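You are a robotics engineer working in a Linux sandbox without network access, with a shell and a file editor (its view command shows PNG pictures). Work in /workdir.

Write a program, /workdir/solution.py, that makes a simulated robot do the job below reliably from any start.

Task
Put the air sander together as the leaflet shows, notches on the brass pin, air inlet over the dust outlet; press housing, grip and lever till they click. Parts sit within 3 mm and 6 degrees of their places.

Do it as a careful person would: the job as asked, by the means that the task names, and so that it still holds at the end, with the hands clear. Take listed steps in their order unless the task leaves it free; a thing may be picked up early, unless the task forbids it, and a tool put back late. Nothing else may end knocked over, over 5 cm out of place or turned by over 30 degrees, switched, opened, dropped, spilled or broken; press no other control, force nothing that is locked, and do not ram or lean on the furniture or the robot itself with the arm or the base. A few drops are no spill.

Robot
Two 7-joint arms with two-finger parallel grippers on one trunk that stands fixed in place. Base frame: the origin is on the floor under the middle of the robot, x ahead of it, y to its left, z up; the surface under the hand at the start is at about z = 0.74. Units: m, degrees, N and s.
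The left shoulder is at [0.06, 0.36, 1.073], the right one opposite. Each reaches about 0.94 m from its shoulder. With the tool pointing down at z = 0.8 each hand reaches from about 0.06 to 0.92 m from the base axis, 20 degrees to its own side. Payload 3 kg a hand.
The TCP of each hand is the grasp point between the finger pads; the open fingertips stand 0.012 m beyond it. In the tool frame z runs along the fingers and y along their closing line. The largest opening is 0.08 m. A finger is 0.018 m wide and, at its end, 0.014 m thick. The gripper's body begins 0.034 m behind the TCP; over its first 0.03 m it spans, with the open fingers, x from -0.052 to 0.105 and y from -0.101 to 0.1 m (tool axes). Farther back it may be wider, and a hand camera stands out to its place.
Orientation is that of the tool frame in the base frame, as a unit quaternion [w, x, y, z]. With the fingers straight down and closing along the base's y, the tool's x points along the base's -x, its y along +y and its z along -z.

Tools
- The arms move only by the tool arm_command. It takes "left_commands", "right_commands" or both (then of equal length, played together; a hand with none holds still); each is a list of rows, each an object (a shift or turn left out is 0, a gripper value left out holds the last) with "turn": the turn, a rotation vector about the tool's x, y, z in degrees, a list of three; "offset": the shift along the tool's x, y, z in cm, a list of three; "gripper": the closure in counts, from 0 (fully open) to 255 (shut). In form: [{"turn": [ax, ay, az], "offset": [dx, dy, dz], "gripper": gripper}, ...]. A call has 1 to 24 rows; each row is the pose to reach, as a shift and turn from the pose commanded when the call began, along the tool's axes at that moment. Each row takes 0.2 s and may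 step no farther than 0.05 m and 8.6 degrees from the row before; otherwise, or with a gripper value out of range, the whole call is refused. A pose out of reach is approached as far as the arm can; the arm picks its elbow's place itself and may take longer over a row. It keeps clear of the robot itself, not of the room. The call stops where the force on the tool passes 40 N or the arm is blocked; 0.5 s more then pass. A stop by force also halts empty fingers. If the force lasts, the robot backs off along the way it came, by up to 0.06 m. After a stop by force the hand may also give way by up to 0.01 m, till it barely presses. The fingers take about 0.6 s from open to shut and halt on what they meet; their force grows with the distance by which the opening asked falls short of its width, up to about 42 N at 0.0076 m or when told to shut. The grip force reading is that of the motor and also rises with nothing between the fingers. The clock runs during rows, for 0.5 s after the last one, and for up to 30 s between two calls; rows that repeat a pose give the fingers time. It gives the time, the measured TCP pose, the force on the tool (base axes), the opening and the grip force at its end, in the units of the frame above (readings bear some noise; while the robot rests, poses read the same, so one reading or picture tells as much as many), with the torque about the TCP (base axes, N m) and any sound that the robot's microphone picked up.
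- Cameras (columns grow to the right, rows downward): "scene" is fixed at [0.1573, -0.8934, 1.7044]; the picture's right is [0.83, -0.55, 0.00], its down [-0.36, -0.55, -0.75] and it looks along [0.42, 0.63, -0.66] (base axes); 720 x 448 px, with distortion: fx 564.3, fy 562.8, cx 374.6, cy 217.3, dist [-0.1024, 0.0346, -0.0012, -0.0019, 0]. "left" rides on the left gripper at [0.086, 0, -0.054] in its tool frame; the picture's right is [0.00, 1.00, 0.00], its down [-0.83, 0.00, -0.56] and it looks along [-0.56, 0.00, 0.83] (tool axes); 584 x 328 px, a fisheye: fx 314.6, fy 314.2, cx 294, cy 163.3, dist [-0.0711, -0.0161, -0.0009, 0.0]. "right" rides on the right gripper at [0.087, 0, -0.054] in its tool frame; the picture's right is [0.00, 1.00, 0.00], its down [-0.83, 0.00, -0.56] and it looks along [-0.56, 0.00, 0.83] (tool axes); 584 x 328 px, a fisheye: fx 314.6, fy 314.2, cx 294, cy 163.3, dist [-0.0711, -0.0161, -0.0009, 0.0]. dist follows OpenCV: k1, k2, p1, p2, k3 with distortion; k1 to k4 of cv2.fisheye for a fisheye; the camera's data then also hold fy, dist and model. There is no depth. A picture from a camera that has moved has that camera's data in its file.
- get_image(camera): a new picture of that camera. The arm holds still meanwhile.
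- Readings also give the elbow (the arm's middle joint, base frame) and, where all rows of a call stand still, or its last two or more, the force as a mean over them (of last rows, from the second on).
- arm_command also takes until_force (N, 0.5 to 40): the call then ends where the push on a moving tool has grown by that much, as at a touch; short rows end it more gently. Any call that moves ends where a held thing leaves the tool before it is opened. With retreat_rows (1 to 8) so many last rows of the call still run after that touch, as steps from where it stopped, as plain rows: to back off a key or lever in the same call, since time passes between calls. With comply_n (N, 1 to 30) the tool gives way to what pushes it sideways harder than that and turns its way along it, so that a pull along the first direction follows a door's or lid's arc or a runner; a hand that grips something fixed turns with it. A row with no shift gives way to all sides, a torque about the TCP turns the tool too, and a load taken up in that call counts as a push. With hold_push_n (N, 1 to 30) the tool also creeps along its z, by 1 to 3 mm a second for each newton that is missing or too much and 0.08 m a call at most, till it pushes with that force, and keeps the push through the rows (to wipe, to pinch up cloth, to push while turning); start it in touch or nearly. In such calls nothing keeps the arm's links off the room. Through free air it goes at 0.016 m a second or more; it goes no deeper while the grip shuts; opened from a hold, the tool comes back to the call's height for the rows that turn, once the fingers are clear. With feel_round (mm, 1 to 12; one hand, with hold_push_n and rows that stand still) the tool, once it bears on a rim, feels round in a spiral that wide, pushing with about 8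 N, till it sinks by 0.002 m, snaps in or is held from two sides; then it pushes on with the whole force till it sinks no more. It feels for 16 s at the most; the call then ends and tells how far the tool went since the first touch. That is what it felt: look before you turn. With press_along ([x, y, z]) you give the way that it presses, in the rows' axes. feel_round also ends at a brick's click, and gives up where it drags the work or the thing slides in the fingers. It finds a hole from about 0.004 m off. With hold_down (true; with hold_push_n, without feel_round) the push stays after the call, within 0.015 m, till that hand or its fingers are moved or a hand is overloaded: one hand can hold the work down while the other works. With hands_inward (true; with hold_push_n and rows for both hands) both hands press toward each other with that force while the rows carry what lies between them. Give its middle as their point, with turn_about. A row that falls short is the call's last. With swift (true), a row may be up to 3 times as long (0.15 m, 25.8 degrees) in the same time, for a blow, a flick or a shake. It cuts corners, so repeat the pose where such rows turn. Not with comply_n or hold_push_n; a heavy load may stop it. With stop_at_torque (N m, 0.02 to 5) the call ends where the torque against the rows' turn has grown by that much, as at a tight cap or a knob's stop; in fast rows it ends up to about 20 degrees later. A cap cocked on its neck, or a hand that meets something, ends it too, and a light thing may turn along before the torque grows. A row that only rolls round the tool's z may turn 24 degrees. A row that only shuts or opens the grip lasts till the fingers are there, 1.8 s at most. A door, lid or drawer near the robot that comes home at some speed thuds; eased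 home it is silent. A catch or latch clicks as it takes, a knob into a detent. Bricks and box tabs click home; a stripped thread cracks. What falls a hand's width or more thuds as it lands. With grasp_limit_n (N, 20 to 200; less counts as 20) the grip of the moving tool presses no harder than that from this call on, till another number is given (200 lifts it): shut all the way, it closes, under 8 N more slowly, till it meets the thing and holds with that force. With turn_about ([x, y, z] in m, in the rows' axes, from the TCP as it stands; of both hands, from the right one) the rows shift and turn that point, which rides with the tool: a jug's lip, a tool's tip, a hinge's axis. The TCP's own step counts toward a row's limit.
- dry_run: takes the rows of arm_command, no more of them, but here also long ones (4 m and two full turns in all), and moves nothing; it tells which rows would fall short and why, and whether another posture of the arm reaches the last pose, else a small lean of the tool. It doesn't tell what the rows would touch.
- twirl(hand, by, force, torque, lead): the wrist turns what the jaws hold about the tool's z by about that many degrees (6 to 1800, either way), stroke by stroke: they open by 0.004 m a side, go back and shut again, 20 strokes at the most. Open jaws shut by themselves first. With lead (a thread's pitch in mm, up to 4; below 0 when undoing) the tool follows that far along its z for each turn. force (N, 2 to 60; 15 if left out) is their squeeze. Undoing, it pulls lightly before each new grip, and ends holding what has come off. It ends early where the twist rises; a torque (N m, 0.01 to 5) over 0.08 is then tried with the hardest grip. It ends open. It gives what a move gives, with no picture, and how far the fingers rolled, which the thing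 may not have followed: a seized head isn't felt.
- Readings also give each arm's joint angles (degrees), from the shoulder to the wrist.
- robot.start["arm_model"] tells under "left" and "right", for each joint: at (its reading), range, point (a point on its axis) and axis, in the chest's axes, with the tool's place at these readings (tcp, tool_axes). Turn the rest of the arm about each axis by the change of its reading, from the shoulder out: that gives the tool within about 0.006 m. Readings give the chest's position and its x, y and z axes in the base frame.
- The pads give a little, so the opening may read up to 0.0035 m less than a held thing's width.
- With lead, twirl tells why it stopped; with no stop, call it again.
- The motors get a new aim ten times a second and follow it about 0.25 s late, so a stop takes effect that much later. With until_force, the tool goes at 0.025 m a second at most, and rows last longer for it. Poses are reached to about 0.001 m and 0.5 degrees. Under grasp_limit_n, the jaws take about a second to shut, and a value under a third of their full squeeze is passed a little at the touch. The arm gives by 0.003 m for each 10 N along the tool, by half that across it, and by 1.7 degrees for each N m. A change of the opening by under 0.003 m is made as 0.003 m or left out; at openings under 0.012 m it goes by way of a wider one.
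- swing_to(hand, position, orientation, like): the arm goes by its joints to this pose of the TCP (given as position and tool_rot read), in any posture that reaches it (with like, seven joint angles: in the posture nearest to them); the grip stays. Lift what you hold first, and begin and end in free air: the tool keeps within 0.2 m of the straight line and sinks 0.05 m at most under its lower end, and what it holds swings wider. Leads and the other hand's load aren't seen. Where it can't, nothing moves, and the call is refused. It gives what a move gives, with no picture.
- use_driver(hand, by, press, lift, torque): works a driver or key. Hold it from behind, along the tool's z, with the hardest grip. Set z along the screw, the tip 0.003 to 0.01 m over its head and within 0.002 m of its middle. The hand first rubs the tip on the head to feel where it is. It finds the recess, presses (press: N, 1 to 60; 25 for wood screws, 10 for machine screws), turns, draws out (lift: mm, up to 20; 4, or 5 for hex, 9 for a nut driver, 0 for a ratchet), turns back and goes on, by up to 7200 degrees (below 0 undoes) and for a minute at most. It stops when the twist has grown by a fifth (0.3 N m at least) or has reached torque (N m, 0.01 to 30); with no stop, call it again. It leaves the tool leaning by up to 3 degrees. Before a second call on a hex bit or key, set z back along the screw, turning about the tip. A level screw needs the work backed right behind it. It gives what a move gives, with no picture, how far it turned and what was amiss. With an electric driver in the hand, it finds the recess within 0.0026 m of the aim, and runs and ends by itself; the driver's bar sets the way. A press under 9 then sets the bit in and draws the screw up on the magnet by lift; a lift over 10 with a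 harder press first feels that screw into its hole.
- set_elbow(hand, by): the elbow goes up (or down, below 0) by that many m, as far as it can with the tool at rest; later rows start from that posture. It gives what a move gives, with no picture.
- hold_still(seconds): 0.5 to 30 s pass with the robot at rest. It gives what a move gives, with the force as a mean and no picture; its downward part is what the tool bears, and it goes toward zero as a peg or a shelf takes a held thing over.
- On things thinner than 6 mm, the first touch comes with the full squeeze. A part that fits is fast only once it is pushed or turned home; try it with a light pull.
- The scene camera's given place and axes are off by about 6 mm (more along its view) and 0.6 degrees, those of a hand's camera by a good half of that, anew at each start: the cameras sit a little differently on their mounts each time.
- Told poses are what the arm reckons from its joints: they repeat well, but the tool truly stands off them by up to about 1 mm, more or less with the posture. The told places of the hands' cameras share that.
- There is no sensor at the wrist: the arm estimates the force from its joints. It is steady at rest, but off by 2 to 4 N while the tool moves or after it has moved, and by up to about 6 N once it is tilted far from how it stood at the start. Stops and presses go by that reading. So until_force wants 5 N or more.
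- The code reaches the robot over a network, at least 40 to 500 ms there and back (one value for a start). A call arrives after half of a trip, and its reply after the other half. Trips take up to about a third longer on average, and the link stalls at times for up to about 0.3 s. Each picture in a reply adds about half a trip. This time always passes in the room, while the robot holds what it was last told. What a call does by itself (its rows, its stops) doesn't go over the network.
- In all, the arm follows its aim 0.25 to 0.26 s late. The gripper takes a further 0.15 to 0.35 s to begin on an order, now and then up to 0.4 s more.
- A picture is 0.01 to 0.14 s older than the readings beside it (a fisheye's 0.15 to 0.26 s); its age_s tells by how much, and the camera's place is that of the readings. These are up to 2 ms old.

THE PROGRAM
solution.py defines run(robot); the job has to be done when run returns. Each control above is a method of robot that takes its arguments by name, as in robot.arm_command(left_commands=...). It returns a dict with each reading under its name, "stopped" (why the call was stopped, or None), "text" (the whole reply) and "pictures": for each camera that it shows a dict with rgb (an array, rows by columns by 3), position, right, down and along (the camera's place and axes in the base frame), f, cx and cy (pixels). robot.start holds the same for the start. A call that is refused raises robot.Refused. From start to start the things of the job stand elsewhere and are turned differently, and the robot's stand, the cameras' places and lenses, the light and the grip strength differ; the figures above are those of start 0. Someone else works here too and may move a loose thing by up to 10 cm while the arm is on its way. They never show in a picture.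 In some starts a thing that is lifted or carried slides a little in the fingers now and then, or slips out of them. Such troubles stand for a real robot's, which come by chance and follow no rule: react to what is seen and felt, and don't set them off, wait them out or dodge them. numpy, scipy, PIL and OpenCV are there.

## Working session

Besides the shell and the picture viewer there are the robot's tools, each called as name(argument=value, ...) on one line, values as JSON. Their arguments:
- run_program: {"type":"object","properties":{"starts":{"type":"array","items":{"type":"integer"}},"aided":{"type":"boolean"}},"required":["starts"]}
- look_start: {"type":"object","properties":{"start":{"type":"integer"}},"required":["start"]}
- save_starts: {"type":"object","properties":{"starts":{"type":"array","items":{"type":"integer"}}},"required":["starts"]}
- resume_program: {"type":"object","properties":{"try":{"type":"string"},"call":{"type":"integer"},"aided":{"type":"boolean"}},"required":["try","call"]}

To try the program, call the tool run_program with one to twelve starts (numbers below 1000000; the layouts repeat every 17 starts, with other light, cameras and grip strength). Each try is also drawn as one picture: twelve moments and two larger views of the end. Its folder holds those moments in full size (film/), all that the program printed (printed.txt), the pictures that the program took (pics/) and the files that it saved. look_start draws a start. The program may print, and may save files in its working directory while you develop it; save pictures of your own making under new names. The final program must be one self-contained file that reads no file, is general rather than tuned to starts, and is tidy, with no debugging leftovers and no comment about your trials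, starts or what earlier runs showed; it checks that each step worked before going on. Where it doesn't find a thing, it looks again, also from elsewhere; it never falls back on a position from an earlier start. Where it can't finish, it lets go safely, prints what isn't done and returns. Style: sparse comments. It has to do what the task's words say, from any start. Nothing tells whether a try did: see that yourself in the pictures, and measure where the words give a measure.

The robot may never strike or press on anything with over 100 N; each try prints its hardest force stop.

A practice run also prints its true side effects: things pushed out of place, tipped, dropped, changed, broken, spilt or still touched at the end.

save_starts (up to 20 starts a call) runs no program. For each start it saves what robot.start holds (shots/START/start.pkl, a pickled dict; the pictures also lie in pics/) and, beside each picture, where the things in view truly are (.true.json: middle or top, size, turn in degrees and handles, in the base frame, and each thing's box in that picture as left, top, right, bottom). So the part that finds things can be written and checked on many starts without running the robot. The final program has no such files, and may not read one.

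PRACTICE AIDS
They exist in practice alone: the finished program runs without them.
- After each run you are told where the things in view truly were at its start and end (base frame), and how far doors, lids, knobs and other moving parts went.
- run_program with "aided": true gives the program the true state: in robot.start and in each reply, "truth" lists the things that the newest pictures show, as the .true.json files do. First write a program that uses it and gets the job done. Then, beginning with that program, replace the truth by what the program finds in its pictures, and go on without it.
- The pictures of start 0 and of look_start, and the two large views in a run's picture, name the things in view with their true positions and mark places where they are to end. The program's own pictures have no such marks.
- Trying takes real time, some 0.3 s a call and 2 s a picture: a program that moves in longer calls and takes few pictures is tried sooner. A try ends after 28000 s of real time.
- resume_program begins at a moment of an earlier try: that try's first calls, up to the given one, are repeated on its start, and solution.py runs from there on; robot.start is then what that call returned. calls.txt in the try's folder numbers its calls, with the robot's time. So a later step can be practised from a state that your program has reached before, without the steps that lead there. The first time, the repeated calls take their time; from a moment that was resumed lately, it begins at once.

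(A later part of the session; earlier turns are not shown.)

```bash
cd /workdir/dev && sed -n 1,330p m7_job.py
```

```text
# ---------------------------------------------------------------- the bench and the hands on it

class Thing:
    """A loose part; the pose of one that is only suspected tells no more than its place."""

    def __init__(self, kind, pose, suspected=False, staged=False):
        self.kind = kind
        self.pose = pose
        self.suspected = suspected
        self.staged = staged


class Load:
    """A part in the fingers."""

    def __init__(self, kind, held, width):
        self.kind = kind
        self.held = self.first_held = held
        self.width = width
        self.marks = moved(held, vane_tip_edges(carry(inverse(held), place_of(MOUNT)))) if kind == 'vane' else None

    def learn(self, view):
        """Notes how the part looks in the fingers while it still rests where it was taken."""
        pose, share = fit(EDGES[self.kind], view.hand @ self.held, [view], (1.5, 1.5, 0, 0, 0, 2), (4, 3, 2))
        if share > 0.6:
            self.held = self.first_held = inverse(view.hand) @ pose
        self.marks = learn_edges(view, partial(held_edges, self.kind), self.held)

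    def follow(self, view):
        """Measures how the part has slid in the fingers since then."""
        sigma = {'vane': (1.5, 0.5, 0, 0, 0, 0), 'lever': (2, 0.2, 2, 0, 3, 0)}.get(self.kind, (2, 0.2, 2, 0.3, 2, 3))
        slide, share = fit(lambda eye: self.marks, self.held @ inverse(self.first_held), [view], sigma,
                           (11, 6, 4, 3, 2, 2), held=True)
        if share > (0.8 if self.kind == 'vane' else 0.4):
            self.held = slide @ self.first_held
            if self.kind == 'vane' and abs(slide[0, 3]) > 1.8 * MM:
                raise Trouble('the vane has slid in the fingers')

    def solids(self, hand):
        return solids_of(self.kind, hand @ self.held)


class Bench:
    """Knows where everything is, and moves the hands about to look."""

    def __init__(self, robot):
        self.arms = [Arm(robot, side) for side in HANDS]
        self.loose = []
        self.base = None
        self.stack = []
        self.furniture = np.zeros((0, 3))
        self.spots = np.zeros((0, 2))
        self.surveys = 0
        self.duds = []

    def stack_solids(self):
        return [solid for kind, seat in self.stack for solid in solids_of(kind, self.base @ seat)]

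    def solids(self, without=()):
        solids = [solid for thing in self.loose if thing not in without for solid in solids_of(thing.kind, thing.pose)]
        return solids if self.base is None else solids + solids_of('base', self.base) + self.stack_solids()

    def obstacles(self, without=()):
        return np.vstack([self.furniture, *self.solids(without)])

    def missing(self, kind):
        return COUNTS[kind] - sum(thing.kind == kind for thing in self.loose) - sum(entry[0] == kind for entry in self.stack)

    def on_sander(self, pose):
        return self.base is not None and apart(pose, self.base) < 60 * MM

    def park(self, arm):
        if not arm.parked:
            self.cross(arm, RESTS[arm.side])

    def cross(self, arm, target):
        """Lifts the hand to cruising height and takes it over to the target, round the leaflet."""
        if arm.aim[2, 3] < CRUISE - MM:
            if arm.aim[2, 3] < TABLE + 0.08:
                arm.move(arm.aim @ shift(z=40 * MM), 15)
            arm.move(raised(arm.aim, (CRUISE - arm.aim[2, 3]) / MM))
        target = raised(target, max(0.0, CRUISE - target[2, 3]) / MM)
        if min(clearance(pose, 80, self.furniture) for pose in arm.line(target, 30)) < 20:
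            nearest = min(arm.aim[0, 3], target[0, 3], 0.72) - 0.1
            for end in (arm.aim, target):
                arm.swing(shift(nearest - end[0, 3]) @ end)
        arm.swing(target)

    def travel(self, arm, target, opening=None):
        for other in self.arms:
            if other is not arm:
                self.park(other)
        try:
            if apart(arm.aim, target) > 12 * MM or angle_between(arm.aim, target) > 12:
                self.cross(arm, target)
            arm.move(target, 10 if target[2, 3] < min(CRUISE, arm.aim[2, 3]) else 25, opening)
        except Dropped:
            raise
        except Trouble:
            arm.snags.append(target)
            raise

    def views_of(self, place, height, arms=None, tried=None):
        """Takes pictures of a place from about this height, each from another side; yields (arm, view)."""
        tried = [] if tried is None else tried
        while True:
            points, best = self.obstacles(), (math.inf,)
            for arm, yaw, back in itertools.product(arms or self.arms, range(0, 360, 30), (0, 50, 100)):
                ahead = 0.68 * (height + 54) - 86 + back
                pose = shift(*place) @ turn(yaw) @ shift(-ahead * MM, 0, height * MM)
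                cost = arm.strain(pose) + back / 25 + abs(wrap(yaw)) / 90 + 2 * arm.parked
                if cost < best[0] and all(angle_between(pose, old) > 50 for old in tried):
                    best = min(best, (cost + crowding(clearance(pose, 80, points) - 10), arm, pose), key=lambda entry: entry[0])
            if best[0] == math.inf:
                return
            _, arm, pose = best
            tried.append(pose)
            self.travel(arm, pose, None if arm.load else 80)
            yield arm, arm.look()

    def survey(self):
        """Looks over the whole bench and notes where everything is; each time from slightly other places."""
        views, again = [], self.surveys
        self.surveys += 1
        for arm, spots in zip(self.arms[::-1], (((0.62, -0.28), (0.38, -0.25)),
                                                ((0.38, 0.28), (0.38, 0.0), (0.62, 0.0), (0.62, 0.3)))):
            for x, y in spots:
                self.travel(arm, shift(x - 0.04 * math.sin(again), y + 0.06 * math.sin(2 * again), TABLE + 0.3), 80)
                views.append(arm.look())
        found = merge([sighting for view in views for sighting in detect(view)])
        bases = [pose for kind, pose, _ in found if kind == 'base']
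        if bases and (self.base is None or apart(bases[0], self.base) > 10 * MM):
            self.base = bases[0]
        self.loose = []
        for kind, pose, trust in found:
            if kind != 'base' and self.missing(kind) > 0 and trust > 0.25 and not self.on_sander(pose) and not self.dud(pose):
                self.loose.append(Thing(kind, pose))
        for view in views:
            self.suspect(view)
        self.map_bench(views)
        return views

    def map_bench(self, views):
        self.furniture, self.spots = furniture(views, self.solids())

    def dud(self, pose):
        return sum(apart(pose, dud) < 15 * MM for dud in self.duds) > 1

    def suspect(self, view):
        """Notes patches of colour that may be missing parts which have fallen over."""
        for kind, template in FALLEN_TEMPLATES.items():
            if self.missing(kind) > 0:
                for xy in plan_of(view, self.solids()).peaks(template)[:self.missing(kind)]:
                    pose = shift(*xy, TABLE + template[0][3] * MM) @ turn(0, 0, 90) @ shift(z=-HEIGHTS[kind] / 2 * MM)
                    if not self.dud(pose) and all(apart(pose, thing.pose) > 15 * MM for thing in self.loose):
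                        self.loose.append(Thing(kind, pose, suspected=True))

    def update(self, view):
        """Brings the places of the loose things up to date with a view."""
        for kind, pose, trust in merge(detect(view)):
            if kind == 'base':
                if apart(pose, self.base) > 8 * MM and trust > 0.3:
                    self.base = pose
                continue
            if trust < 0.3 or self.on_sander(pose) or self.dud(pose):
                continue
            known = sorted((thing for thing in self.loose if thing.kind == kind), key=lambda thing: apart(thing.pose, pose))
            if known and apart(known[0].pose, pose) < (25 if kind == 'vane' and has_fallen(known[0].pose) else 8) * MM:
                continue
            gone = [thing for thing in known if apart(thing.pose, pose) < 0.15 and self.vacated(view, thing)]
            if self.missing(kind) > 0 and not gone:
                self.loose.append(Thing(kind, pose))
            elif gone or (COUNTS[kind] == 1 and known and trust > 0.6):
                thing = (gone or known)[0]
                thing.pose, thing.suspected = pose, False

    def vacated(self, view, thing):
        hidden = self.solids([other for other in self.loose if other.kind == thing.kind])
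        pixels = view.project(carry(thing.pose, ring(1, HEIGHTS[thing.kind])))
        return (not has_fallen(thing.pose) and in_mask(view.unhidden(hidden, view.clear), pixels).all()
                and settle(thing.kind, thing.pose, view)[1] < 0.45)

    def search(self, kind, place):
        """Looks round a place from higher up for a part that has gone missing there."""
        for _, view in itertools.islice(self.views_of(np.array([*place[:2], TABLE]), 290), 2):
            self.update(view)
            self.suspect(view)
            if self.missing(kind) <= 0:
                return

    def inspect(self, thing):
        """Looks closely at a part till its pose is certain; tells whether it is there."""
        kind, views = thing.kind, []
        middle = carry(thing.pose, UP * HEIGHTS[kind] / 2 * MM)
        for _, view in itertools.islice(self.views_of(np.array([*middle[:2], TABLE]), 115 + HEIGHTS[kind]), 3):
            views.append(view)
            self.update(view)
            if apart(thing.pose, shift(*middle)) > 45 * MM:
                return self.inspect(thing)
            if not has_fallen(thing.pose):
                pose, share = settle(kind, thing.pose, view, 6, True)
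                if share > 0.7 and not (kind == 'vane' and lies_flat(pose, view)):
                    thing.pose = pose
                    if kind not in ('plate', 'cylinder') or find_notch(view, pose, HEIGHTS[kind])[1] > 0.15:
                        return True
                    continue
            if len(views) > 1:
                fits = [fit_fallen(kind, middle, rest, views[:-3:-1]) for rest in FALLEN.get(kind, ())]
                pose, share = max(fits, key=lambda entry: entry[1], default=(None, 0))
                if share > 0.68:
                    thing.pose, thing.suspected = pose, False
                    return True
                if not thing.suspected and self.vacated(view, thing):
                    break
        self.loose.remove(thing)
        self.duds.append(thing.pose)
        self.search(kind, middle)
        return False

    def find(self, kind):
        """A part of this kind with its pose made certain; those that have fallen over come last."""
        surveys = self.surveys
        for _ in range(10):
            choices = [thing for thing in self.loose if thing.kind == kind]
            if choices:
                thing = min(choices, key=lambda thing: (has_fallen(thing.pose), not thing.staged,
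                                                        thing.pose[0, 3] - 0.2 * thing.pose[1, 3]))
                if self.inspect(thing):
                    return thing
            elif self.surveys < surveys + 2:
                self.survey()
        raise Missing(f'no {kind} can be found')

    def calibrate(self, arm):
        """Finds how the camera sits on the hand, and the bench's height, from views all round the base."""
        views, poses = [], []
        middle = shift(*place_of(self.base)) @ turn(easy_yaw(arm.side, raised(self.base, 130)))
        for yaw, ahead, up, pitch in ((0, 0, 210, 0), (-120, 0, 135, 0), (-60, 0, 135, 0), (-40, -40, 150, -25),
                                      (0, 0, 135, 0), (40, 30, 150, 20), (60, -40, 150, -25), (120, 0, 135, 0)):
            pose = middle @ turn(yaw) @ shift(ahead * MM, 0, up * MM) @ turn(0, pitch)
            if reaches(arm.side, pose) and clearance(pose, 80, self.obstacles()) > 15:
                if views:
                    arm.swing(pose)
                self.travel(arm, pose)
                views.append(arm.look())
                guess = sweep(views[-1], bare_base_edges, self.base, 12, step=2)
                found, share = fit(bare_base_edges, guess, views[-1:], (5, 5, 5, 1, 1, 0))
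                if share < 0.5:
                    raise Trouble('the base is not where it was')
                poses.append(found)
        if len(views) < 4:
            raise Trouble('there is no room to look at the base')
        yaws = range(0, 360, 3)
        yaw = yaws[np.argmax([sum(contrast(view, pointer_edges, pose @ turn(yaw))[0] for view, pose in zip(views, poses))
                              for yaw in yaws])]
        base, share = calibrate_camera(views, [pose @ turn(yaw) for pose in poses], self.base @ turn(yaw))
        if share < 0.7:
            arm.mounting[:] = 0
            raise Trouble('the views of the base do not agree')
        arm.set_height_error(base[2, 3] - TABLE)
        self.base = on_table('base', base[:2, 3], heading(base))

    def locate_base(self, view, hidden=()):
        """Refines the base's pose from a view; tells whether it is about where it was thought to be."""
        hidden = [*hidden, *self.stack_solids()]
        for span in (0, 9):
            guess = sweep(view, base_edges, self.base, span, step=1.5, hidden=hidden)
            pose, share = fit(base_edges, guess, [view], (3, 3, 0, 0, 0, 1), (6, 3, 2), hidden)
            if share > 0.7:
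                self.base = pose
                return True
        return False

    def find_base(self, arm):
        """Looks for the base from above and from several sides, after it has moved."""
        for _, view in self.views_of(place_of(self.base), 250, [arm]):
            hidden = arm.load.solids(view.hand) if arm.load else []
            for _, pose, _ in merge(detect(view, ('base',), hidden))[:1]:
                self.base = pose
                if self.locate_base(view, hidden) and contrast(view, outlet_edges, self.base, hidden=hidden)[0] > 0.6:
                    return
        raise Trouble('the base cannot be found')


# ---------------------------------------------------------------- the job

class Job(Bench):
    def __init__(self, robot):
        super().__init__(robot)
        self.brought = False
        self.last_seen = None

    def best_grip(self, thing, grips, step=None, without=()):
        """The easiest of these grips, as (arm, grip), or None; with a step, the seat has to be in reach too."""
        points = np.vstack([self.furniture, *self.solids((thing, *without))])
        if self.on_sander(thing.pose):
            points = np.vstack([self.furniture, carry(self.base, SHAFT[48:])])
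        distance = np.linalg.norm(points[:, :2] - thing.pose[:2, 3], axis=1)
        underneath = (points[:, 2] < TABLE + 35 * MM) & (distance < 0.06) & (thing.kind == 'vane' or has_fallen(thing.pose))
        points = points[(distance < 0.22) & ~underneath]
        gaps, least, best = {}, math.inf, None
        for grip, arm in itertools.product(grips, self.arms):
            hand = thing.pose @ grip.pick
            placing = self.base @ step.seat @ turn(grip.twirl) @ inverse(grip.held) if step else None
            cost = grip.cost + arm.strain(hand) + 1.5 * arm.parked + (arm.strain(placing) if step else 0)
            if cost < least:
                key = grip.pick.tobytes()
                if key not in gaps:
                    gaps[key] = clearance(hand, wide_opening(grip.width), points) * (lowest_corner(hand) > TABLE + 12 * MM)
                cost += crowding(gaps[key])
            if cost < least and step:
                cost += crowding(clearance(placing, 80, self.furniture))
            if cost < least:
                least, best = cost, (arm, grip)
        return best

    def way_to_take(self, thing, step, without=()):
        if has_fallen(thing.pose):
            return self.best_grip(thing, grips_to_right(thing.kind, thing.pose), without=without)
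        return self.best_grip(thing, grips_to_fit(step), step, without)

    def make_way(self, thing, step):
        """Moves the part, or what is in its way, to where the hand has room."""
        shifting = list(grips_to_shift(thing.kind, thing.pose))
        way = self.best_grip(thing, shifting)
        if way is None:
            others = sorted((other for other in self.loose if other is not thing and other.kind != 'vane'),
                            key=lambda other: apart(other.pose, thing.pose) - HEIGHTS[other.kind] * MM)[:3]
```

```bash
cd /workdir/dev && sed -n 331,640p m7_job.py; cat tail_dev.py
```

```text
            for count, other in itertools.product((1, 3), others):
                without = (other, *others[1:count]) if count > 1 else (other,)
                if self.best_grip(thing, shifting, without=without) or self.way_to_take(thing, step, without):
                    break
            else:
                raise Trouble(f'the {step.name} cannot be reached')
            if not self.inspect(other):
                return
            thing = other
            family = grips_to_right if has_fallen(thing.pose) else grips_to_shift
            way = self.best_grip(thing, family(thing.kind, thing.pose))
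            if way is None:
                raise Trouble(f'the {thing.kind} cannot be moved out of the way')
        self.pick(thing, *way)
        self.put_aside(way[0])

    def pick(self, thing, arm, grip):
        kind, wide = thing.kind, wide_opening(grip.width)
        self.travel(arm, thing.pose @ grip.pick @ shift(z=55 * MM), wide)
        view = arm.look()
        if not self.on_sander(thing.pose):
            pose, share = settle(kind, thing.pose, view, 6 if kind == 'vane' else 3)
            if share < 0.6 or apart(pose, thing.pose) > 7 * MM:
                arm.snags.append(arm.aim)
                raise Trouble(f'the {kind} is not where it was')
            thing.pose = vane_foot(pose, view) if kind == 'vane' and not has_fallen(pose) else pose
        hand = thing.pose @ grip.pick
        flat = kind == 'vane' and has_fallen(thing.pose)
        arm.snags.append(hand)
        arm.move(hand @ shift(z=26 * MM), 10)
        arm.home_in(hand @ shift(z=20 * MM), (0.4, 0.4))
        if arm.lower(hand @ shift(z=-1.5 * MM * flat), 1.0 if flat else 2.5, 7, hand[:3, 2]) > 1.5 + 1.5 * flat:
            raise Trouble(f'the hand met something on its way to the {kind}')
        held = inverse(arm.pose) @ hand @ grip.held
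        held[1, 3] = grip.held[1, 3]
        self.close_on(arm, Load(kind, held, grip.width))
        arm.snags.pop()
        if thing in self.loose:
            self.loose.remove(thing)
        if kind != 'vane':
            arm.load.learn(arm.look())
        arm.move(raised(arm.aim, 60) if self.on_sander(thing.pose) else arm.aim @ shift(z=40 * MM), 6)

    def close_on(self, arm, load):
        # The palm grip is soft, so it gets only a light squeeze.
        arm.set_opening(54 if load.kind == 'grip' else 0)
        if abs(arm.opening / MM - load.width) > (1.2 if load.kind == 'vane' else 3.0):
            arm.set_opening(wide_opening(load.width))
            raise Trouble(f'the fingers missed the {load.kind}')
        arm.load = load
        for each in self.arms:
            each.clicked = False

    def let_go(self, arm):
        width, arm.load = arm.load.width, None
        arm.set_opening(width + 12)
        arm.move(arm.aim @ shift(z=55 * MM), 10)

    def put_aside(self, arm):
        """Sets what the hand holds down on open mat, where it is easy to take again."""
        kind, held = arm.load.kind, arm.load.held
        step = next(step for step in STEPS[len(self.stack):] if step.kind == kind)
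        rest, points = setting_down(kind, held), self.obstacles()
        tall = points[points[:, 2] > TABLE + (0 if kind == 'housing' else 40) * MM]
        options = []
        for spot in self.spots:
            room = np.linalg.norm(points[:, :2] - spot, axis=1).min() / MM - (70 if kind in ('housing', 'lever') else 30)
            far = min(np.linalg.norm(tall[:, :2] - spot, axis=1).min() / MM, 200)
            for yaw in range(0, 360, 45) if room > 25 else ():
                pose = shift(*spot, TABLE) @ turn(yaw) @ rest
                hand = pose @ inverse(held)
                options.append((arm.strain(hand) + (200 - far) / 15 + max(0, 70 - room) / 15 + apart(hand, arm.aim) / 0.15
                                + 20 * max(0, np.linalg.norm(spot - SHOULDERS[arm.side][:2]) - 0.65)
                                + 30 * max(0, 0.42 - spot[0]), pose, hand))
        options = sorted((option for option in options if option[0] < math.inf), key=lambda option: option[0])
        options = [option[1:] for option in options[:200] if clearance(option[2], 80, points) > 15]
        if not options:
            raise Trouble(f'there is no room to put the {kind} down')

        def lying(pose):
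            return Thing(kind, pose if kind == 'vane' else on_table(kind, pose[:2, 3], heading(pose)), staged=True)

        pose, hand = next((option for option in options if self.way_to_take(lying(option[0]), step)), options[0])
        self.travel(arm, raised(hand, 15))
        arm.lower(raised(hand, -5), 1.0, 6)
        self.loose.append(lying(pose))
        self.let_go(arm)

    def hand_over(self, giver, step):
        """Passes a vane that is pinched by its edges to the other hand, which takes it by its faces."""
        taker = next(arm for arm in self.arms if arm is not giver)
        station = shift(0.45, 0, TABLE + 0.27) @ turn(0, 0, 45 if giver.side == 'left' else -45)
        self.travel(giver, max((station @ turn(flip) @ inverse(giver.load.held) for flip in (0, 180)), key=lambda pose: pose[2, 2]))
        grip = min((grip for grip in grips_to_fit(step) if lean(grip.pick) < 1 and abs(heading(grip.pick)) < 1),
                   key=lambda grip: grip.cost + taker.strain(self.base @ step.seat @ turn(grip.twirl) @ inverse(grip.held)))
        hand = station @ grip.pick
        self.cross(taker, hand @ shift(z=150 * MM))
        views, vane = [], station
        try:
            for standoff in (60, 22):
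                taker.move(vane @ grip.pick @ shift(z=standoff * MM), 15, wide_opening(grip.width))
                views.append(taker.look())
                shape = partial(vane_edges, above=13)
                vane = sweep(views[-1], shape, vane, 6, step=0.75)
                vane, share = fit(shape, vane, views, (3, 3, 1.5, 0, 0, 0), (5, 3, 2, 2))
                if share < 0.55:
                    raise Trouble('the vane is not to be seen in the other hand')
            hand = vane @ grip.pick
            taker.home_in(hand @ shift(z=12 * MM), (0.4, 0.4))
            if taker.lower(hand, 1.5, 7, hand[:3, 2]) > 2:
                raise Trouble('the hands met in passing the vane')
            held = inverse(taker.pose) @ vane
            self.close_on(taker, Load('vane', shift(held[0, 3], 0, held[2, 3]), grip.width))
            giver.load = None
            giver.set_opening(30)
        finally:
            taker.move(taker.aim @ shift(z=100 * MM), 10)
        return taker, grip

    def aim_point(self, arm, step, twirl):
        """Where the held part has to go, from a view taken just above the sander."""
        load = arm.load
        # A lever that points at the camera hides what is below it.
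        asides = (70, -70, 70, -70) if step.kind == 'lever' and load.held[0, 0] > 0 else (0, 0, 50, -50)
        for aside in asides:
            above = raised(self.base @ step.seat @ turn(twirl) @ inverse(load.held), step.entry + 45) @ shift(0, aside * MM)
            if not reaches(arm.side, above) or clearance(above, 80, self.furniture) < 2:
                continue
            self.travel(arm, above)
            view = arm.look()
            load.follow(view)
            hidden = load.solids(view.hand)
            if not self.locate_base(view, hidden):
                self.find_base(arm)
            elif step.kind not in CARRIERS or self.refit(CARRIERS[step.kind], view, hidden):
                return self.seat_of(step) @ turn(twirl)
        raise Trouble(f'the seat of the {step.name} is out of sight or out of reach')

    def seat_of(self, step):
        if step.kind not in CARRIERS:
            return self.base @ step.seat
        index = next(k for k, other in enumerate(STEPS) if other.kind == CARRIERS[step.kind])
        return self.base @ self.stack[index][1] @ inverse(STEPS[index].seat) @ step.seat

    def refit(self, kind, view, hidden):
        """Measures a fitted part anew; tells whether it could be seen."""
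        index = next(k for k, entry in enumerate(self.stack) if entry[0] == kind)
        if kind == 'rotor':
            hidden = [*hidden, *solids_of('base', self.base)[2:]]
        pose, share = fit(EDGES[kind], self.base @ self.stack[index][1], [view], (1, 1, 0, 0, 0, 3), (4, 3, 2), hidden)
        if share > 0.5:
            self.stack[index] = (kind, inverse(self.base) @ pose)
        return share > 0.5

    def insert(self, arm, step, twirl):
        """Lowers the held part onto its seat; where it catches, aims anew a little to the side."""
        if step.kind == 'vane':
            tolerance, force = (0.5, 0.12), 7
            offsets = [(0, 0), (0, 0), (0.4, 0.35), (0.4, -0.35), (-0.5, 0), (0, 0.7), (0, -0.7), (1.0, 0)]
        else:
            tolerance, force = (0.25, 0.25), 13
            offsets = [(0, 0), (0, 0), (0.7, 0), (-0.7, 0), (0, 0.7), (0, -0.7)]
        for x, y in offsets:
            hand = self.aim_point(arm, step, twirl) @ turn(-twirl) @ shift(x * MM, y * MM) @ turn(twirl) @ inverse(arm.load.held)
            if apart(arm.aim, hand) > 20 * MM:
                arm.move(raised(hand, step.entry + 45), 20)
            arm.move(raised(hand, step.entry + 9), 10)
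            arm.home_in(raised(hand, step.entry + 2), tolerance)
            left = arm.lower(raised(hand, step.release), 1.0 if step.entry < 30 else 1.5, force) + step.release
            if left < (step.release + 3 if step.kind == 'vane' else max(step.proud, step.release + 2.5)):
                return self.let_go(arm)
            arm.move(raised(arm.aim, step.entry + 6 - left), 4)
        raise Trouble(f'the {step.name} does not go on')

    def examine(self, step):
        """The pose of this step's part if it is on the sander, be it on its seat or above it."""
        shape = partial(fitted_edges, step.kind, not self.stack)
        yaws = {'rotor': range(-36, 36, 6), 'housing': range(-20, 21, 5)}.get(step.kind, (0,))
        shifts = np.mgrid[-1:2, -1:2, 0:step.entry + 3].reshape(3, -1).T * MM
        near = [arm for arm in self.arms if apart(arm.aim, self.seat_of(step)) < 30 * MM and lean(arm.aim) < 10
                and 60 * MM < arm.aim[2, 3] - self.seat_of(step)[2, 3] < 0.14]
        tried = [arm.aim for arm in near]
        others = self.views_of(place_of(self.seat_of(step)), 90 + HEIGHTS[step.kind], tried=tried)
        for arm, view in itertools.islice(itertools.chain(((arm, arm.look()) for arm in near), others), 3):
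            if not self.locate_base(view):
                self.find_base(arm)
                continue
            seat = self.seat_of(step)
            hidden = solids_of('base', self.base)[2:] if step.kind not in PRESSED else []
            scores = np.array([contrast(view, shape, seat @ turn(yaw), shifts, hidden) for yaw in yaws])
            which, where = np.unravel_index((scores - 0.05 * (shifts[:, 2] > 2 * MM)).argmax(), scores.shape)
            guess = shift(*shifts[where]) @ seat @ turn(yaws[which])
            tilt = 0 if step.kind == 'vane' else 0.5 if shifts[where, 2] < 3 * MM else 4
            pose, share = fit(shape, guess, [view], (0.6, 0.6, 3, tilt, tilt, 3), (6, 4, 3, 2), hidden)
            if share > 0.62:
                return pose
        return None

    def is_on(self, step, pose):
        off = inverse(self.seat_of(step)) @ pose
        turned = abs(heading(off)) > 3 and step.kind in ('rotor', 'housing')
        return off[2, 3] < (step.proud + (step.kind in PRESSED)) * MM and not turned

    def press(self, step):
        """Presses a part home with the fingertips; on the bearing they straddle the shaft."""
        top = shift(*carry(self.seat_of(step), UP * (HEIGHTS[step.kind] + 12) * MM))
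        options = [(arm, top @ turn(yaw)) for arm in self.arms for yaw in (heading(arm.aim), *range(0, 360, 45))]
        arm, top = min(options, key=lambda option: option[0].strain(option[1]) + 2 * option[0].parked
                       + angle_between(option[0].aim, option[1]) / 45 + crowding(clearance(option[1], 12, self.furniture)))
        self.travel(arm, raised(top, 25), 13 if step.kind == 'bearing' else 0)

        def clicked():
            return any(each.clicked for each in self.arms)

        left = arm.lower(raised(top, -4), 1.5, 6) - 4
        for force in (30,) if step.kind == 'bearing' else (18, 28, 36):
            if left < step.proud + 2 and not (clicked() and left < 1.5):
                left = arm.lower(raised(top, -15), 1.0, force) - 15
        arm.move(raised(top, 45), 10)
        if left > 2.2 or not (clicked() or step.kind == 'bearing'):
            raise Trouble(f'the {step.name} has not gone home')

    def advance(self, step):
        """Does the next thing that this step needs; tells whether its part is now fitted."""
        pose = self.examine(step) if self.brought else None
        if pose is not None and self.is_on(step, pose):
            if step.kind in PRESSED:
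                self.press(step)
            self.stack.append((step.kind, step.seat))
            return True
        if pose is None and self.brought:
            self.brought = False
            if self.missing(step.kind) > 0:
                self.search(step.kind, self.last_seen)
        thing = self.find(step.kind) if pose is None else Thing(step.kind, pose)
        way = self.way_to_take(thing, step)
        if way is None:
            self.make_way(thing, step)
            return False
        arm, grip = way
        self.pick(thing, arm, grip)
        if has_fallen(thing.pose):
            if step.kind != 'vane':
                self.put_aside(arm)
                return False
            arm, grip = self.hand_over(arm, step)
        self.brought, self.last_seen = True, place_of(self.base)
        self.insert(arm, step, grip.twirl)
        return False

    def prepare(self):
        views = self.survey()
        if self.base is None:
            raise Trouble('the base cannot be found')
        for arm in self.arms:
            if not arm.mounting.any():
                self.calibrate(arm)
        self.map_bench(views)
        return True

    def empty_hands(self):
        for arm in self.arms:
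            if arm.load:
                self.put_aside(arm)
                self.brought = False

    def persist(self, action, tries):
        """Repeats an action, from whatever state the last try left, until it tells that it is done."""
        self.brought = False
        for _ in range(tries):
            try:
                self.empty_hands()
                if action():
                    return
            except Missing:
                raise
            except Dropped as trouble:
                print(trouble)
                self.brought, self.last_seen = True, trouble.place
            except Trouble as trouble:
                print(trouble)
        raise Trouble('it has not worked after many tries')

    def work(self):
        self.persist(self.prepare, 4)
        for step in STEPS:
            self.persist(partial(self.advance, step), 16)

    def withdraw(self):
        """Sets down whatever is held and takes the hands clear."""
        for action in (self.empty_hands, *(partial(self.park, arm) for arm in self.arms)):
            for _ in range(2):
                try:
                    action()
                    break
                except Trouble as trouble:
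                    print(trouble)


# ================= development wrapper
import pickle, time, os, traceback, sys, functools
np.set_printoptions(suppress=True, linewidth=200, precision=2)
def show(p):
    e=Rotation.from_matrix(p[:3,:3]).as_euler('ZYX',degrees=True)
    return f'[{p[0,3]*1e3:.2f} {p[1,3]*1e3:.2f} {p[2,3]*1e3:.2f} | {e[0]:.1f} {e[1]:.1f} {e[2]:.1f}]'
SPY=[None];JOB=[None];DEPTH=[];TRACE=[]
def note(*a):
    TRACE.append(f'{SPY[0].n:4d} '+' '*len(DEPTH)+' '.join(str(x) for x in a))
def brief(x):
    if isinstance(x,np.ndarray): return show(x) if x.shape==(4,4) else str(x) if x.size<8 else 'arr'
    if isinstance(x,Arm): return x.side
    if isinstance(x,Step): return x.name
    if isinstance(x,Thing): return x.kind+show(x.pose)
    if isinstance(x,Grip): return f'Grip({show(x.pick)} {x.twirl})'
    if isinstance(x,Load): return 'Load'+show(x.held)
    if isinstance(x,View): return f'view{getattr(x,"n","")}'
    if isinstance(x,float): return f'{x:.2f}'
    if isinstance(x,(tuple,list)): return '('+' '.join(brief(y) for y in x[:4])+')' if len(x)<5 else f'<{len(x)}>'
    if callable(x): return getattr(getattr(x,'func',x),'__name__','f')
    return str(x)[:40]
class Spy:
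    def __init__(s,robot):
        s.r=robot;s.start=robot.start;s.Refused=robot.Refused;s.log=[];s.n=0;s.last={k:v for k,v in robot.start.items() if k not in('pictures','truth','arm_model')}
    def __getattr__(s,name):
        f=getattr(s.r,name)
        def g(**k):
            try: o=f(**k)
            except s.Refused as e: note('  REFUSED',name,str(e)[:150]);raise
            s.n+=1;tag='/'.join(DEPTH[-2:])
            if name=='get_image':
                arm=[a for a in JOB[0].arms if a.side==k['camera']] if JOB[0] else []
                s.log.append(dict(kind='pic',n=s.n,tag=tag,cam=k['camera'],pic=o['pictures'][k['camera']],truth=o.get('truth'),state=s.last,mounting=arm[0].mounting if arm else np.zeros(6),dz=arm[0].height_error if arm else 0,
                                  base=JOB[0].base,stack=list(JOB[0].stack),load=(arm[0].load.kind,arm[0].load.held) if arm and arm[0].load else None,loose=[(t.kind,t.pose) for t in JOB[0].loose]))
            else:
                s.last={a:b for a,b in o.items() if a not in('pictures','truth')}
                s.log.append(dict(kind=name,n=s.n,tag=tag,args=k,reply=s.last))
                heard=re.findall(r'heard:[^\n]*',o['text'])
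                if o['stopped'] or heard: note('  !',o['stopped'] or '',*heard)
            return o
        return g
    def save(s):
        pickle.dump(s.log,open('log.pkl','wb'));open('trace.txt','w').write('\n'.join(TRACE)+'\n')
def traced(f,name,method,quiet=False):
    @functools.wraps(f)
    def g(*a,**k):
        args=' '.join(brief(x) for x in a[method:])
        if not quiet: note('>',name,args)
        DEPTH.append(name)
        try: r=f(*a,**k)
        except Exception as e:
            DEPTH.pop();note('X',name,repr(e));raise
        DEPTH.pop()
        if r is not None or quiet: note('=',name,args if quiet else '','->',brief(r))
        return r
    return g
for _c in (Bench,Job):
  for _n,_f in list(vars(_c).items()):
    if callable(_f) and _n not in('__init__','stack_solids','solids','obstacles','park','cross','travel','views_of','on_sander','best_grip','persist','vacated','missing','dud','seat_of','way_to_take','empty_hands','suspect','map_bench','update','close_on','is_on','refit','locate_base'): setattr(_c,_n,traced(_f,_n,1))
Arm.lower=traced(Arm.lower,'lower',2,True)
_fit=fit
def fit(shape,pose,views,*a,**k):
    p,s=_fit(shape,pose,views,*a,**k)
    if sys._getframe(1).f_code.co_name not in('settle','fit_fallen') : note('  fit',brief(shape),brief(views[0]),'d',show(inverse(pose)@p),f'{s:.2f}')
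    return p,s
def _outer(f,name):
    def g(*a,**k):
        r=f(*a,**k)
        if sys._getframe(1).f_code.co_name not in('settle','detect','vacated','lies_flat'): note('  ',name,brief(a[0]),'->',brief(r))
        return r
    return g
settle=_outer(settle,'settle');find_notch=_outer(find_notch,'notch');fit_fallen=_outer(fit_fallen,'fallen');vane_foot=_outer(vane_foot,'foot')
_look=Arm.look
def look(self):
    v=_look(self);v.n=SPY[0].n;return v
Arm.look=look
_init=Job.__init__
def init(self,robot):
    _init(self,robot);JOB[0]=self
Job.__init__=init
_run=run
def run(robot):
    SPY[0]=spy=Spy(robot)
    try: _run(spy)
    except Exception: print('CRASH',traceback.format_exc()[-500:])
    print('calls',spy.n,'clock',spy.last['clock']);spy.save()
```

run_program(starts=[2,1,5,4], aided=true)

```text
start 2: the program ran to its end; ended at 878 s after 547 calls; force stops 0; side effects: none; picture: runs/016_start2/film.png
truly, at the start (base frame, m): sander base middle [0.495, -0.155, 0.788], turned -135.0 degrees; end plate middle [0.376, 0.228, 0.745], turned -152.0 degrees; end plate middle [0.626, 0.077, 0.745], turned -8.0 degrees; motor cylinder middle [0.392, 0.05, 0.753], turned -110.0 degrees; slotted rotor middle [0.592, -0.014, 0.753], turned 92.0 degrees; rotor vane middle [0.701, -0.225, 0.759], turned -92.0 degrees; rotor vane middle [0.699, -0.265, 0.759], turned -92.0 degrees; rotor vane middle [0.698, -0.305, 0.759], turned -92.0 degrees; rotor vane middle [0.697, -0.345, 0.759], turned -92.0 degrees; rotor vane middle [0.695, -0.385, 0.759], turned -92.0 degrees; ball bearing middle [0.519, 0.029, 0.744], turned 36.0 degrees; sander housing middle [0.426, -0.353, 0.774], turned 62.0 degrees; palm grip middle [0.731, 0.105, 0.749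], turned 139.0 degrees; throttle lever middle [0.673, -0.125, 0.746], turned -157.0 degrees; lever rest middle [0.6, -0.385, 0.747], turned -90.0 degrees; vane stand middle [0.698, -0.305, 0.747], turned -92.0 degrees
truly, at the end (base frame, m): sander base middle [0.495, -0.155, 0.788], turned -135.0 degrees; sander housing middle [0.483, -0.167, 0.814], turned -135.0 degrees; palm grip middle [0.504, -0.147, 0.842], turned 96.0 degrees; throttle lever middle [0.488, -0.163, 0.852], turned -135.0 degrees; lever rest middle [0.6, -0.385, 0.747], turned -90.0 degrees
the grip is not where it was
the sander is assembled
calls 547 clock 878.4

start 1: the program ran to its end; ended at 984 s after 562 calls; force stops 0; side effects: none; picture: runs/016_start1/film.png
truly, at the start (base frame, m): sander base middle [0.404, 0.088, 0.788], turned 85.0 degrees; end plate middle [0.752, 0.33, 0.745], turned 152.0 degrees; end plate middle [0.583, 0.157, 0.745], turned -105.0 degrees; motor cylinder middle [0.482, 0.285, 0.753], turned 42.0 degrees; slotted rotor middle [0.725, 0.231, 0.753], turned -118.0 degrees; rotor vane middle [0.671, -0.01, 0.759], turned -85.0 degrees; rotor vane middle [0.674, -0.05, 0.759], turned -85.0 degrees; rotor vane middle [0.677, -0.09, 0.759], turned -85.0 degrees; rotor vane middle [0.681, -0.13, 0.759], turned -85.0 degrees; rotor vane middle [0.684, -0.17, 0.759], turned -85.0 degrees; ball bearing middle [0.408, 0.255, 0.744], turned -19.0 degrees; sander housing middle [0.424, -0.199, 0.774], turned -107.0 degrees; palm grip middle [0.61, 0.336, 0.749], turned 19.0 degrees; throttle lever middle [0.652, -0.332, 0.746], turned 0.0 degrees; lever rest middle [0.6, -0.235, 0.747], turned -90.0 degrees; vane stand middle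 [0.677, -0.09, 0.747], turned -85.0 degrees
truly, at the end (base frame, m): sander base middle [0.405, 0.088, 0.788], turned 85.0 degrees; sander housing middle [0.407, 0.105, 0.814], turned 85.0 degrees; palm grip middle [0.404, 0.076, 0.842], turned -27.0 degrees; throttle lever middle [0.406, 0.098, 0.852], turned 85.0 degrees
the sander is assembled
calls 562 clock 984.3

start 5: the program ran to its end; ended at 983 s after 550 calls; force stops 0; side effects: none; picture: runs/016_start5/film.png
truly, at the start (base frame, m): sander base middle [0.511, 0.048, 0.788], turned -85.0 degrees; end plate middle [0.712, 0.266, 0.745], turned -48.0 degrees; end plate middle [0.696, 0.445, 0.745], turned -6.0 degrees; motor cylinder middle [0.778, 0.179, 0.753], turned 28.0 degrees; slotted rotor middle [0.643, 0.176, 0.753], turned 172.0 degrees; rotor vane middle [0.802, -0.06, 0.759], turned -92.0 degrees; rotor vane middle [0.801, -0.1, 0.759], turned -92.0 degrees; rotor vane middle [0.799, -0.14, 0.759], turned -92.0 degrees; rotor vane middle [0.798, -0.18, 0.759], turned -92.0 degrees; rotor vane middle [0.796, -0.22, 0.759], turned -92.0 degrees; ball bearing middle [0.633, 0.263, 0.744], turned -158.0 degrees; sander housing middle [0.725, 0.068, 0.774], turned 88.0 degrees; palm grip middle [0.543, 0.2, 0.749], turned 13.0 degrees; throttle lever middle [0.64, 0.044, 0.746], turned -105.0 degrees; lever rest middle [0.7, -0.235, 0.747], turned -90.0 degrees; vane stand middle [0.799, -0.14, 0.747], turned -92.0 degrees
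truly, at the end (base frame, m): sander base middle [0.511, 0.048, 0.788], turned -85.0 degrees; sander housing middle [0.513, 0.031, 0.814], turned -85.0 degrees; palm grip middle [0.51, 0.06, 0.842], turned 16.0 degrees; throttle lever middle [0.512, 0.038, 0.852], turned -84.0 degrees
the sander is assembled
calls 550 clock 982.5

start 4: the program ran to its end; ended at 861 s after 528 calls; force stops 0; side effects: none; picture: runs/016_start4/film.png
truly, at the start (base frame, m): sander base middle [0.422, 0.061, 0.788], turned 167.0 degrees; end plate middle [0.794, 0.375, 0.745], turned -135.0 degrees; end plate middle [0.484, 0.425, 0.745], turned -61.0 degrees; motor cylinder middle [0.555, 0.32, 0.753], turned -99.0 degrees; slotted rotor middle [0.69, 0.153, 0.753], turned -17.0 degrees; rotor vane middle [0.661, 0.003, 0.759], turned -120.0 degrees; rotor vane middle [0.641, -0.031, 0.759], turned -120.0 degrees; rotor vane middle [0.621, -0.066, 0.759], turned -120.0 degrees; rotor vane middle [0.601, -0.101, 0.759], turned -120.0 degrees; rotor vane middle [0.582, -0.136, 0.759], turned -120.0 degrees; ball bearing middle [0.631, 0.21, 0.744], turned 143.0 degrees; sander housing middle [0.375, -0.119, 0.774], turned -162.0 degrees; palm grip middle [0.69, 0.312, 0.749], turned 5.0 degrees; throttle lever middle [0.683, -0.245, 0.746], turned -11.0 degrees; lever rest middle [0.6, -0.235, 0.747], turned -90.0 degrees; vane stand middle [0.621, -0.066, 0.747], turned -120.0 degrees
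truly, at the end (base frame, m): sander base middle [0.423, 0.061, 0.788], turned 166.0 degrees; sander housing middle [0.407, 0.065, 0.814], turned 166.0 degrees; palm grip middle [0.435, 0.058, 0.842], turned -9.0 degrees; throttle lever middle [0.413, 0.063, 0.852], turned 166.0 degrees
the sander is assembled
calls 528 clock 861.4
```

View /workdir/runs/016_start2/film.png

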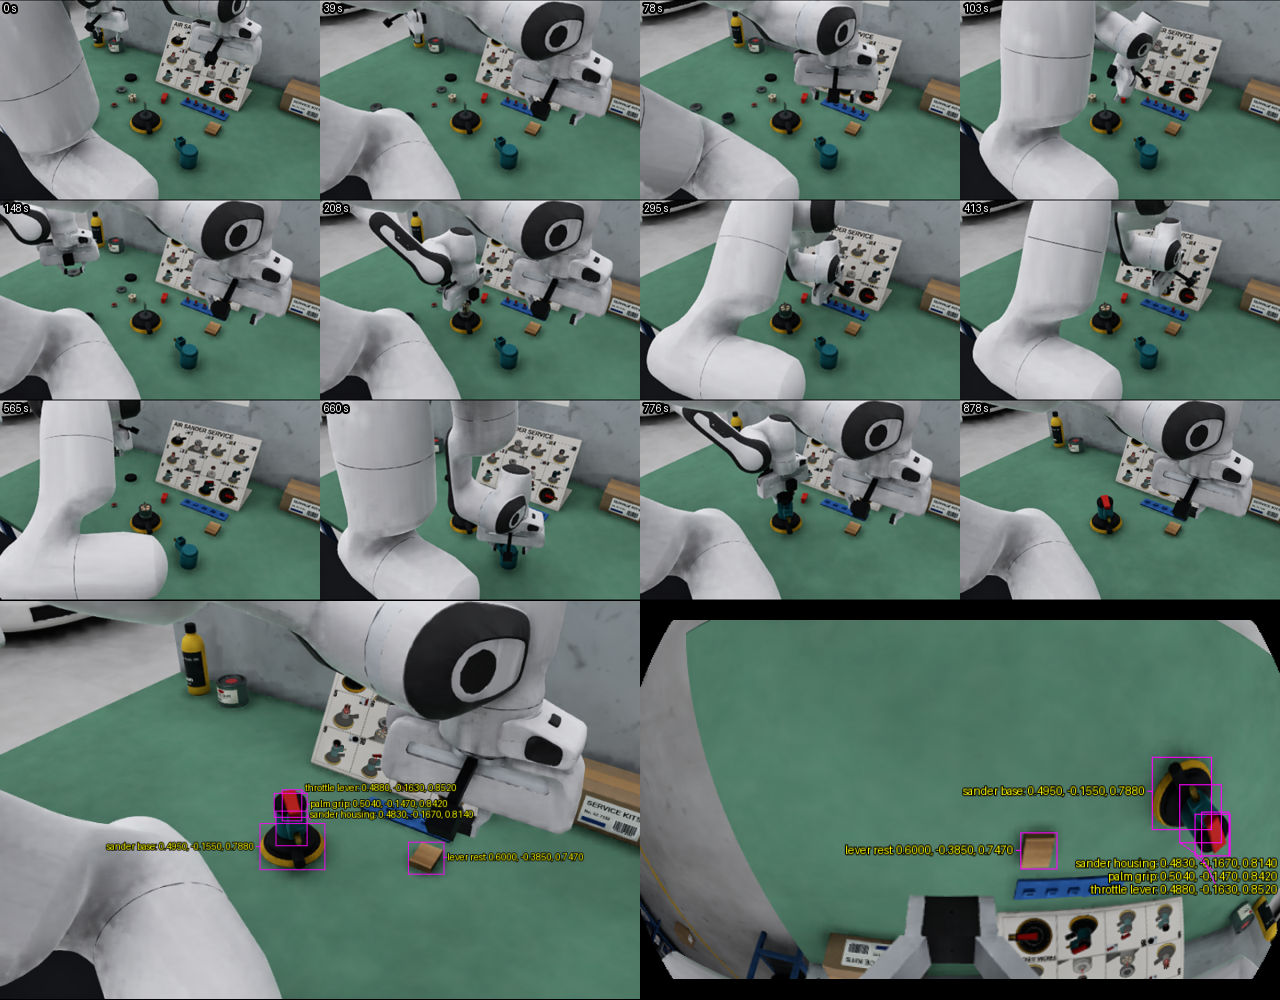

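```bash
cd /workdir/runs; ls 016_start2 016_start2/film; cat 016_start2/printed.txt; grep -n "X \|REFUSED" 016_start*/trace.txt | head -30; sed -n '/advance bearing/,$p' 016_start2/trace.txt | cut -c1-190 | head -150
```

```text
016_start2:
calls.txt
film
film.png
log.pkl
pics
printed.txt
solution.py
trace.txt

016_start2/film:
00_0s.png
01_39s.png
02_78s.png
03_103s.png
04_148s.png
05_208s.png
06_295s.png
07_413s.png
08_565s.png
09_660s.png
10_776s.png
11_878s.png
the grip is not where it was
the sander is assembled
calls 547 clock 878.4
016_start2/trace.txt:329: 463   X pick Trouble('the grip is not where it was')
016_start2/trace.txt:330: 463  X advance Trouble('the grip is not where it was')
 378  > advance bearing
 378   > find bearing
 378    > inspect bearing[519.11 29.69 740.00 | 0.0 0.0 0.0]
 382        settle bearing -> ([519.52 28.86 740.00 | 0.0 0.0 0.0] 0.98)
 382    = inspect  -> True
 382   = find  -> bearing[519.52 28.86 740.00 | 0.0 0.0 0.0]
 382   > pick bearing[519.52 28.86 740.00 | 0.0 0.0 0.0] right Grip([0.00 0.00 14.50 | 80.0 0.0 0.0] 135)
 386       settle bearing -> ([519.13 28.97 740.00 | 0.0 0.0 0.0] 1.00)
 390    = lower 2.50 7 [0. 0. 1.] -> 0.06
 392      fit bearing_edges view392 d [0.17 0.22 -0.00 | 0.0 0.0 0.0] 0.86
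 393   > insert right bearing 135
 393    > aim_point right bearing 135
 399       fit <lambda> view399 d [0.08 0.01 -0.01 | 0.0 -0.5 0.0] 0.96
 399       fit base_edges view399 d [0.19 0.00 0.00 | -0.0 0.0 0.0] 1.00
 399    = aim_point  -> [503.18 -147.21 826.00 | 0.1 0.0 0.0]
 402       ! stopped in row 14 (right hand): the force on the tool changed by as much as was asked; the commanded pose now lies on the row's line, as far along as the tool got
 402    = lower 1.00 13 -> 5.89
 402    > let_go right
 404  = advance  -> False
 404  > advance bearing
 404   > examine bearing
 405      fit base_edges view405 d [-0.31 0.06 0.00 | 0.0 0.0 0.0] 1.00
 405      fit fitted_edges view405 d [-0.14 0.13 -0.28 | -0.0 -1.4 0.1] 1.00
 405   = examine  -> [503.63 -147.02 830.72 | -134.9 -1.4 0.1]
 405   > press bearing
 407       ! stopped in row 17 (right hand): the force on the tool changed by as much as was asked; the commanded pose now lies on the row's line, as far along as the tool got
 407    = lower 1.50 6 -> 8.86
 408       ! stopped in row 18 (right hand): the force on the tool changed by as much as was asked; the commanded pose now lies on the row's line, as far along as the tool got
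 408    = lower 1.00 30 -> 14.96
 409  = advance  -> True
 409  > advance housing
 409   > find housing
 409    > inspect housing[414.81 -381.92 740.00 | 63.2 0.0 0.0]
 415        settle housing -> ([412.02 -378.20 740.00 | 61.9 0.0 0.0] 0.87)
 415    = inspect  -> True
 415   = find  -> housing[412.02 -378.20 740.00 | 61.9 0.0 0.0]
 415   > pick housing[412.02 -378.20 740.00 | 61.9 0.0 0.0] right Grip([0.00 0.00 48.00 | -40.0 0.0 0.0] 0)
 419       settle housing -> ([412.48 -378.24 740.00 | 61.9 0.0 0.0] 0.77)
 424    = lower 2.50 7 [0. 0. 1.] -> -0.04
 426      fit housing_edges view426 d [0.37 -0.19 0.00 | 0.0 0.0 0.0] 0.83
 427   > insert right housing 0
 427    > aim_point right housing 0
 432       fit <lambda> view432 d [0.01 -0.08 0.19 | 0.2 0.2 -0.1] 1.00
 432       fit base_edges view432 d [-0.04 -0.06 0.00 | -0.1 0.0 0.0] 1.00
 432    = aim_point  -> [503.43 -146.97 780.00 | -134.9 0.0 0.0]
 436    = lower 1.50 13 -> 0.29
 436    > let_go right
 438  = advance  -> False
 438  > advance housing
 438   > examine housing
 439      fit base_edges view439 d [-0.07 -0.10 0.00 | 0.0 0.0 0.0] 0.86
 439      fit fitted_edges view439 d [0.37 -0.77 -0.31 | -0.2 0.3 -0.0] 0.97
 439   = examine  -> [503.61 -146.57 780.69 | -135.1 0.3 -0.0]
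 439   > press housing
 443       ! stopped in row 18 (right hand): the force on the tool changed by as much as was asked; the commanded pose now lies on the row's line, as far along as the tool got
 443    = lower 1.50 6 -> 5.26
 444       ! stopped in row 10 (right hand): the force on the tool changed by as much as was asked; the commanded pose now lies on the row's line, as far along as the tool got
 444    = lower 1.00 18 -> 16.26
 445       ! stopped in row 13 (right hand): the force on the tool changed by as much as was asked; the commanded pose now lies on the row's line, as far along as the tool got heard: snap
 445    = lower 1.00 28 -> 15.06
 446  = advance  -> True
 446  > advance palm grip
 446   > find grip
 446    > inspect grip[729.09 108.03 740.00 | 0.0 0.0 0.0]
 451        settle grip -> ([730.57 104.98 740.00 | 0.0 0.0 0.0] 1.00)
 451    = inspect  -> True
 451   = find  -> grip[730.57 104.98 740.00 | 0.0 0.0 0.0]
 451   > pick grip[730.57 104.98 740.00 | 0.0 0.0 0.0] left Grip([0.00 0.00 15.00 | -60.0 0.0 0.0] 90)
 463       settle grip -> ([728.52 106.38 740.00 | 0.0 0.0 0.0] 0.02)
 463   X pick Trouble('the grip is not where it was')
 463  X advance Trouble('the grip is not where it was')
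 463  > advance palm grip
 463   > find grip
 463    > inspect grip[730.57 104.98 740.00 | 0.0 0.0 0.0]
 468     > inspect grip[806.84 114.62 740.00 | 0.0 0.0 0.0]
 472         settle grip -> ([806.82 114.76 740.00 | 0.0 0.0 0.0] 1.00)
 472     = inspect  -> True
 472    = inspect  -> True
 472   = find  -> grip[806.82 114.76 740.00 | 0.0 0.0 0.0]
 472   > pick grip[806.82 114.76 740.00 | 0.0 0.0 0.0] left Grip([0.00 0.00 15.00 | -60.0 0.0 0.0] 90)
 476       settle grip -> ([806.73 114.80 740.00 | 0.0 0.0 0.0] 0.97)
 479    = lower 2.50 7 [0. 0. 1.] -> -0.06
 481      fit grip_edges view481 d [0.63 0.26 0.00 | 0.0 0.0 0.0] 0.50
 482   > insert left palm grip 90
 482    > aim_point left palm grip 90
 489       fit <lambda> view489 d [0.00 -0.01 0.06 | 0.2 0.1 0.0] 0.76
 489       fit base_edges view489 d [-0.06 -0.04 0.00 | -0.1 0.0 0.0] 1.00
 489       fit housing_edges view489 d [-0.16 -0.15 0.00 | 0.3 0.0 0.0] 0.92
 489    = aim_point  -> [503.43 -146.57 833.00 | -44.8 0.0 0.0]
 495    = lower 1.00 13 -> 2.36
 495    > let_go left
 497  = advance  -> False
 497  > advance palm grip
 497   > examine palm grip
 498      fit base_edges view498 d [0.09 0.14 0.00 | -0.6 0.0 0.0] 0.93
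 498      fit fitted_edges view498 d [-0.02 -0.05 0.04 | -0.2 0.0 0.0] 0.90
 498   = examine  -> [503.44 -146.68 835.04 | -135.6 0.0 0.0]
 498   > press palm grip
 500       ! stopped in row 20 (left hand): the force on the tool changed by as much as was asked; the commanded pose now lies on the row's line, as far along as the tool got
 500    = lower 1.50 6 -> 6.14
 501       ! stopped in row 11 (left hand): the force on the tool changed by as much as was asked; the commanded pose now lies on the row's line, as far along as the tool got
 501    = lower 1.00 18 -> 17.04
 502       ! stopped in row 18 (left hand): the force on the tool changed by as much as was asked; the commanded pose now lies on the row's line, as far along as the tool got heard: snap
 502    = lower 1.00 28 -> 15.74
 503  = advance  -> True
 503  > advance lever
 503   > find lever
 503    > inspect lever[646.10 -135.80 742.20 | -157.2 -14.0 0.0]
 507        settle lever -> ([646.32 -136.53 742.20 | -156.6 -14.0 0.0] 0.98)
 507    = inspect  -> True
 507   = find  -> lever[646.32 -136.53 742.20 | -156.6 -14.0 0.0]
 507   > pick lever[646.32 -136.53 742.20 | -156.6 -14.0 0.0] right Grip([-4.00 0.00 24.50 | 180.0 0.0 0.0] 0)
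 519       settle lever -> ([646.64 -136.50 742.20 | -156.7 -14.0 0.0] 0.99)
 522    = lower 2.50 7 [0.22 0.1  0.97] -> 0.35
 524      fit lever_edges view524 d [-0.33 0.15 0.00 | 0.1 0.0 0.0] 0.91
 525   > insert right lever 0
 525    > aim_point right lever 0
 531       fit <lambda> view531 d [0.13 0.01 -0.16 | -0.0 0.0 -0.0] 1.00
 531       fit base_edges view531 d [0.18 0.56 0.00 | 0.7 0.0 0.0] 1.00
 531       fit housing_edges view531 d [0.48 0.11 0.00 | -0.1 0.0 0.0] 0.66
 531    = aim_point  -> [468.68 -182.61 840.50 | -134.9 0.0 0.0]
 536    = lower 1.00 13 -> 2.75
 536    > let_go right
 538  = advance  -> False
 538  > advance lever
 538   > examine lever
 539      fit base_edges view539 d [-0.20 -0.12 0.00 | 0.1 0.0 0.0] 1.00
 539      fit fitted_edges view539 d [0.12 0.10 -0.73 | -0.0 -0.1 -0.0] 0.79
 539   = examine  -> [468.75 -182.57 840.77 | -134.8 -0.1 -0.0]
 539   > press lever
 541       ! stopped in row 18 (right hand): the force on the tool changed by as much as was asked; the commanded pose now lies on the row's line, as far along as the tool got
 541    = lower 1.50 6 -> 6.06
 542       ! stopped in row 10 (right hand): the force on the tool changed by as much as was asked; the commanded pose now lies on the row's line, as far along as the tool got heard: snap
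 542    = lower 1.00 18 -> 15.86
 543  = advance  -> True
 543 > withdraw 
```

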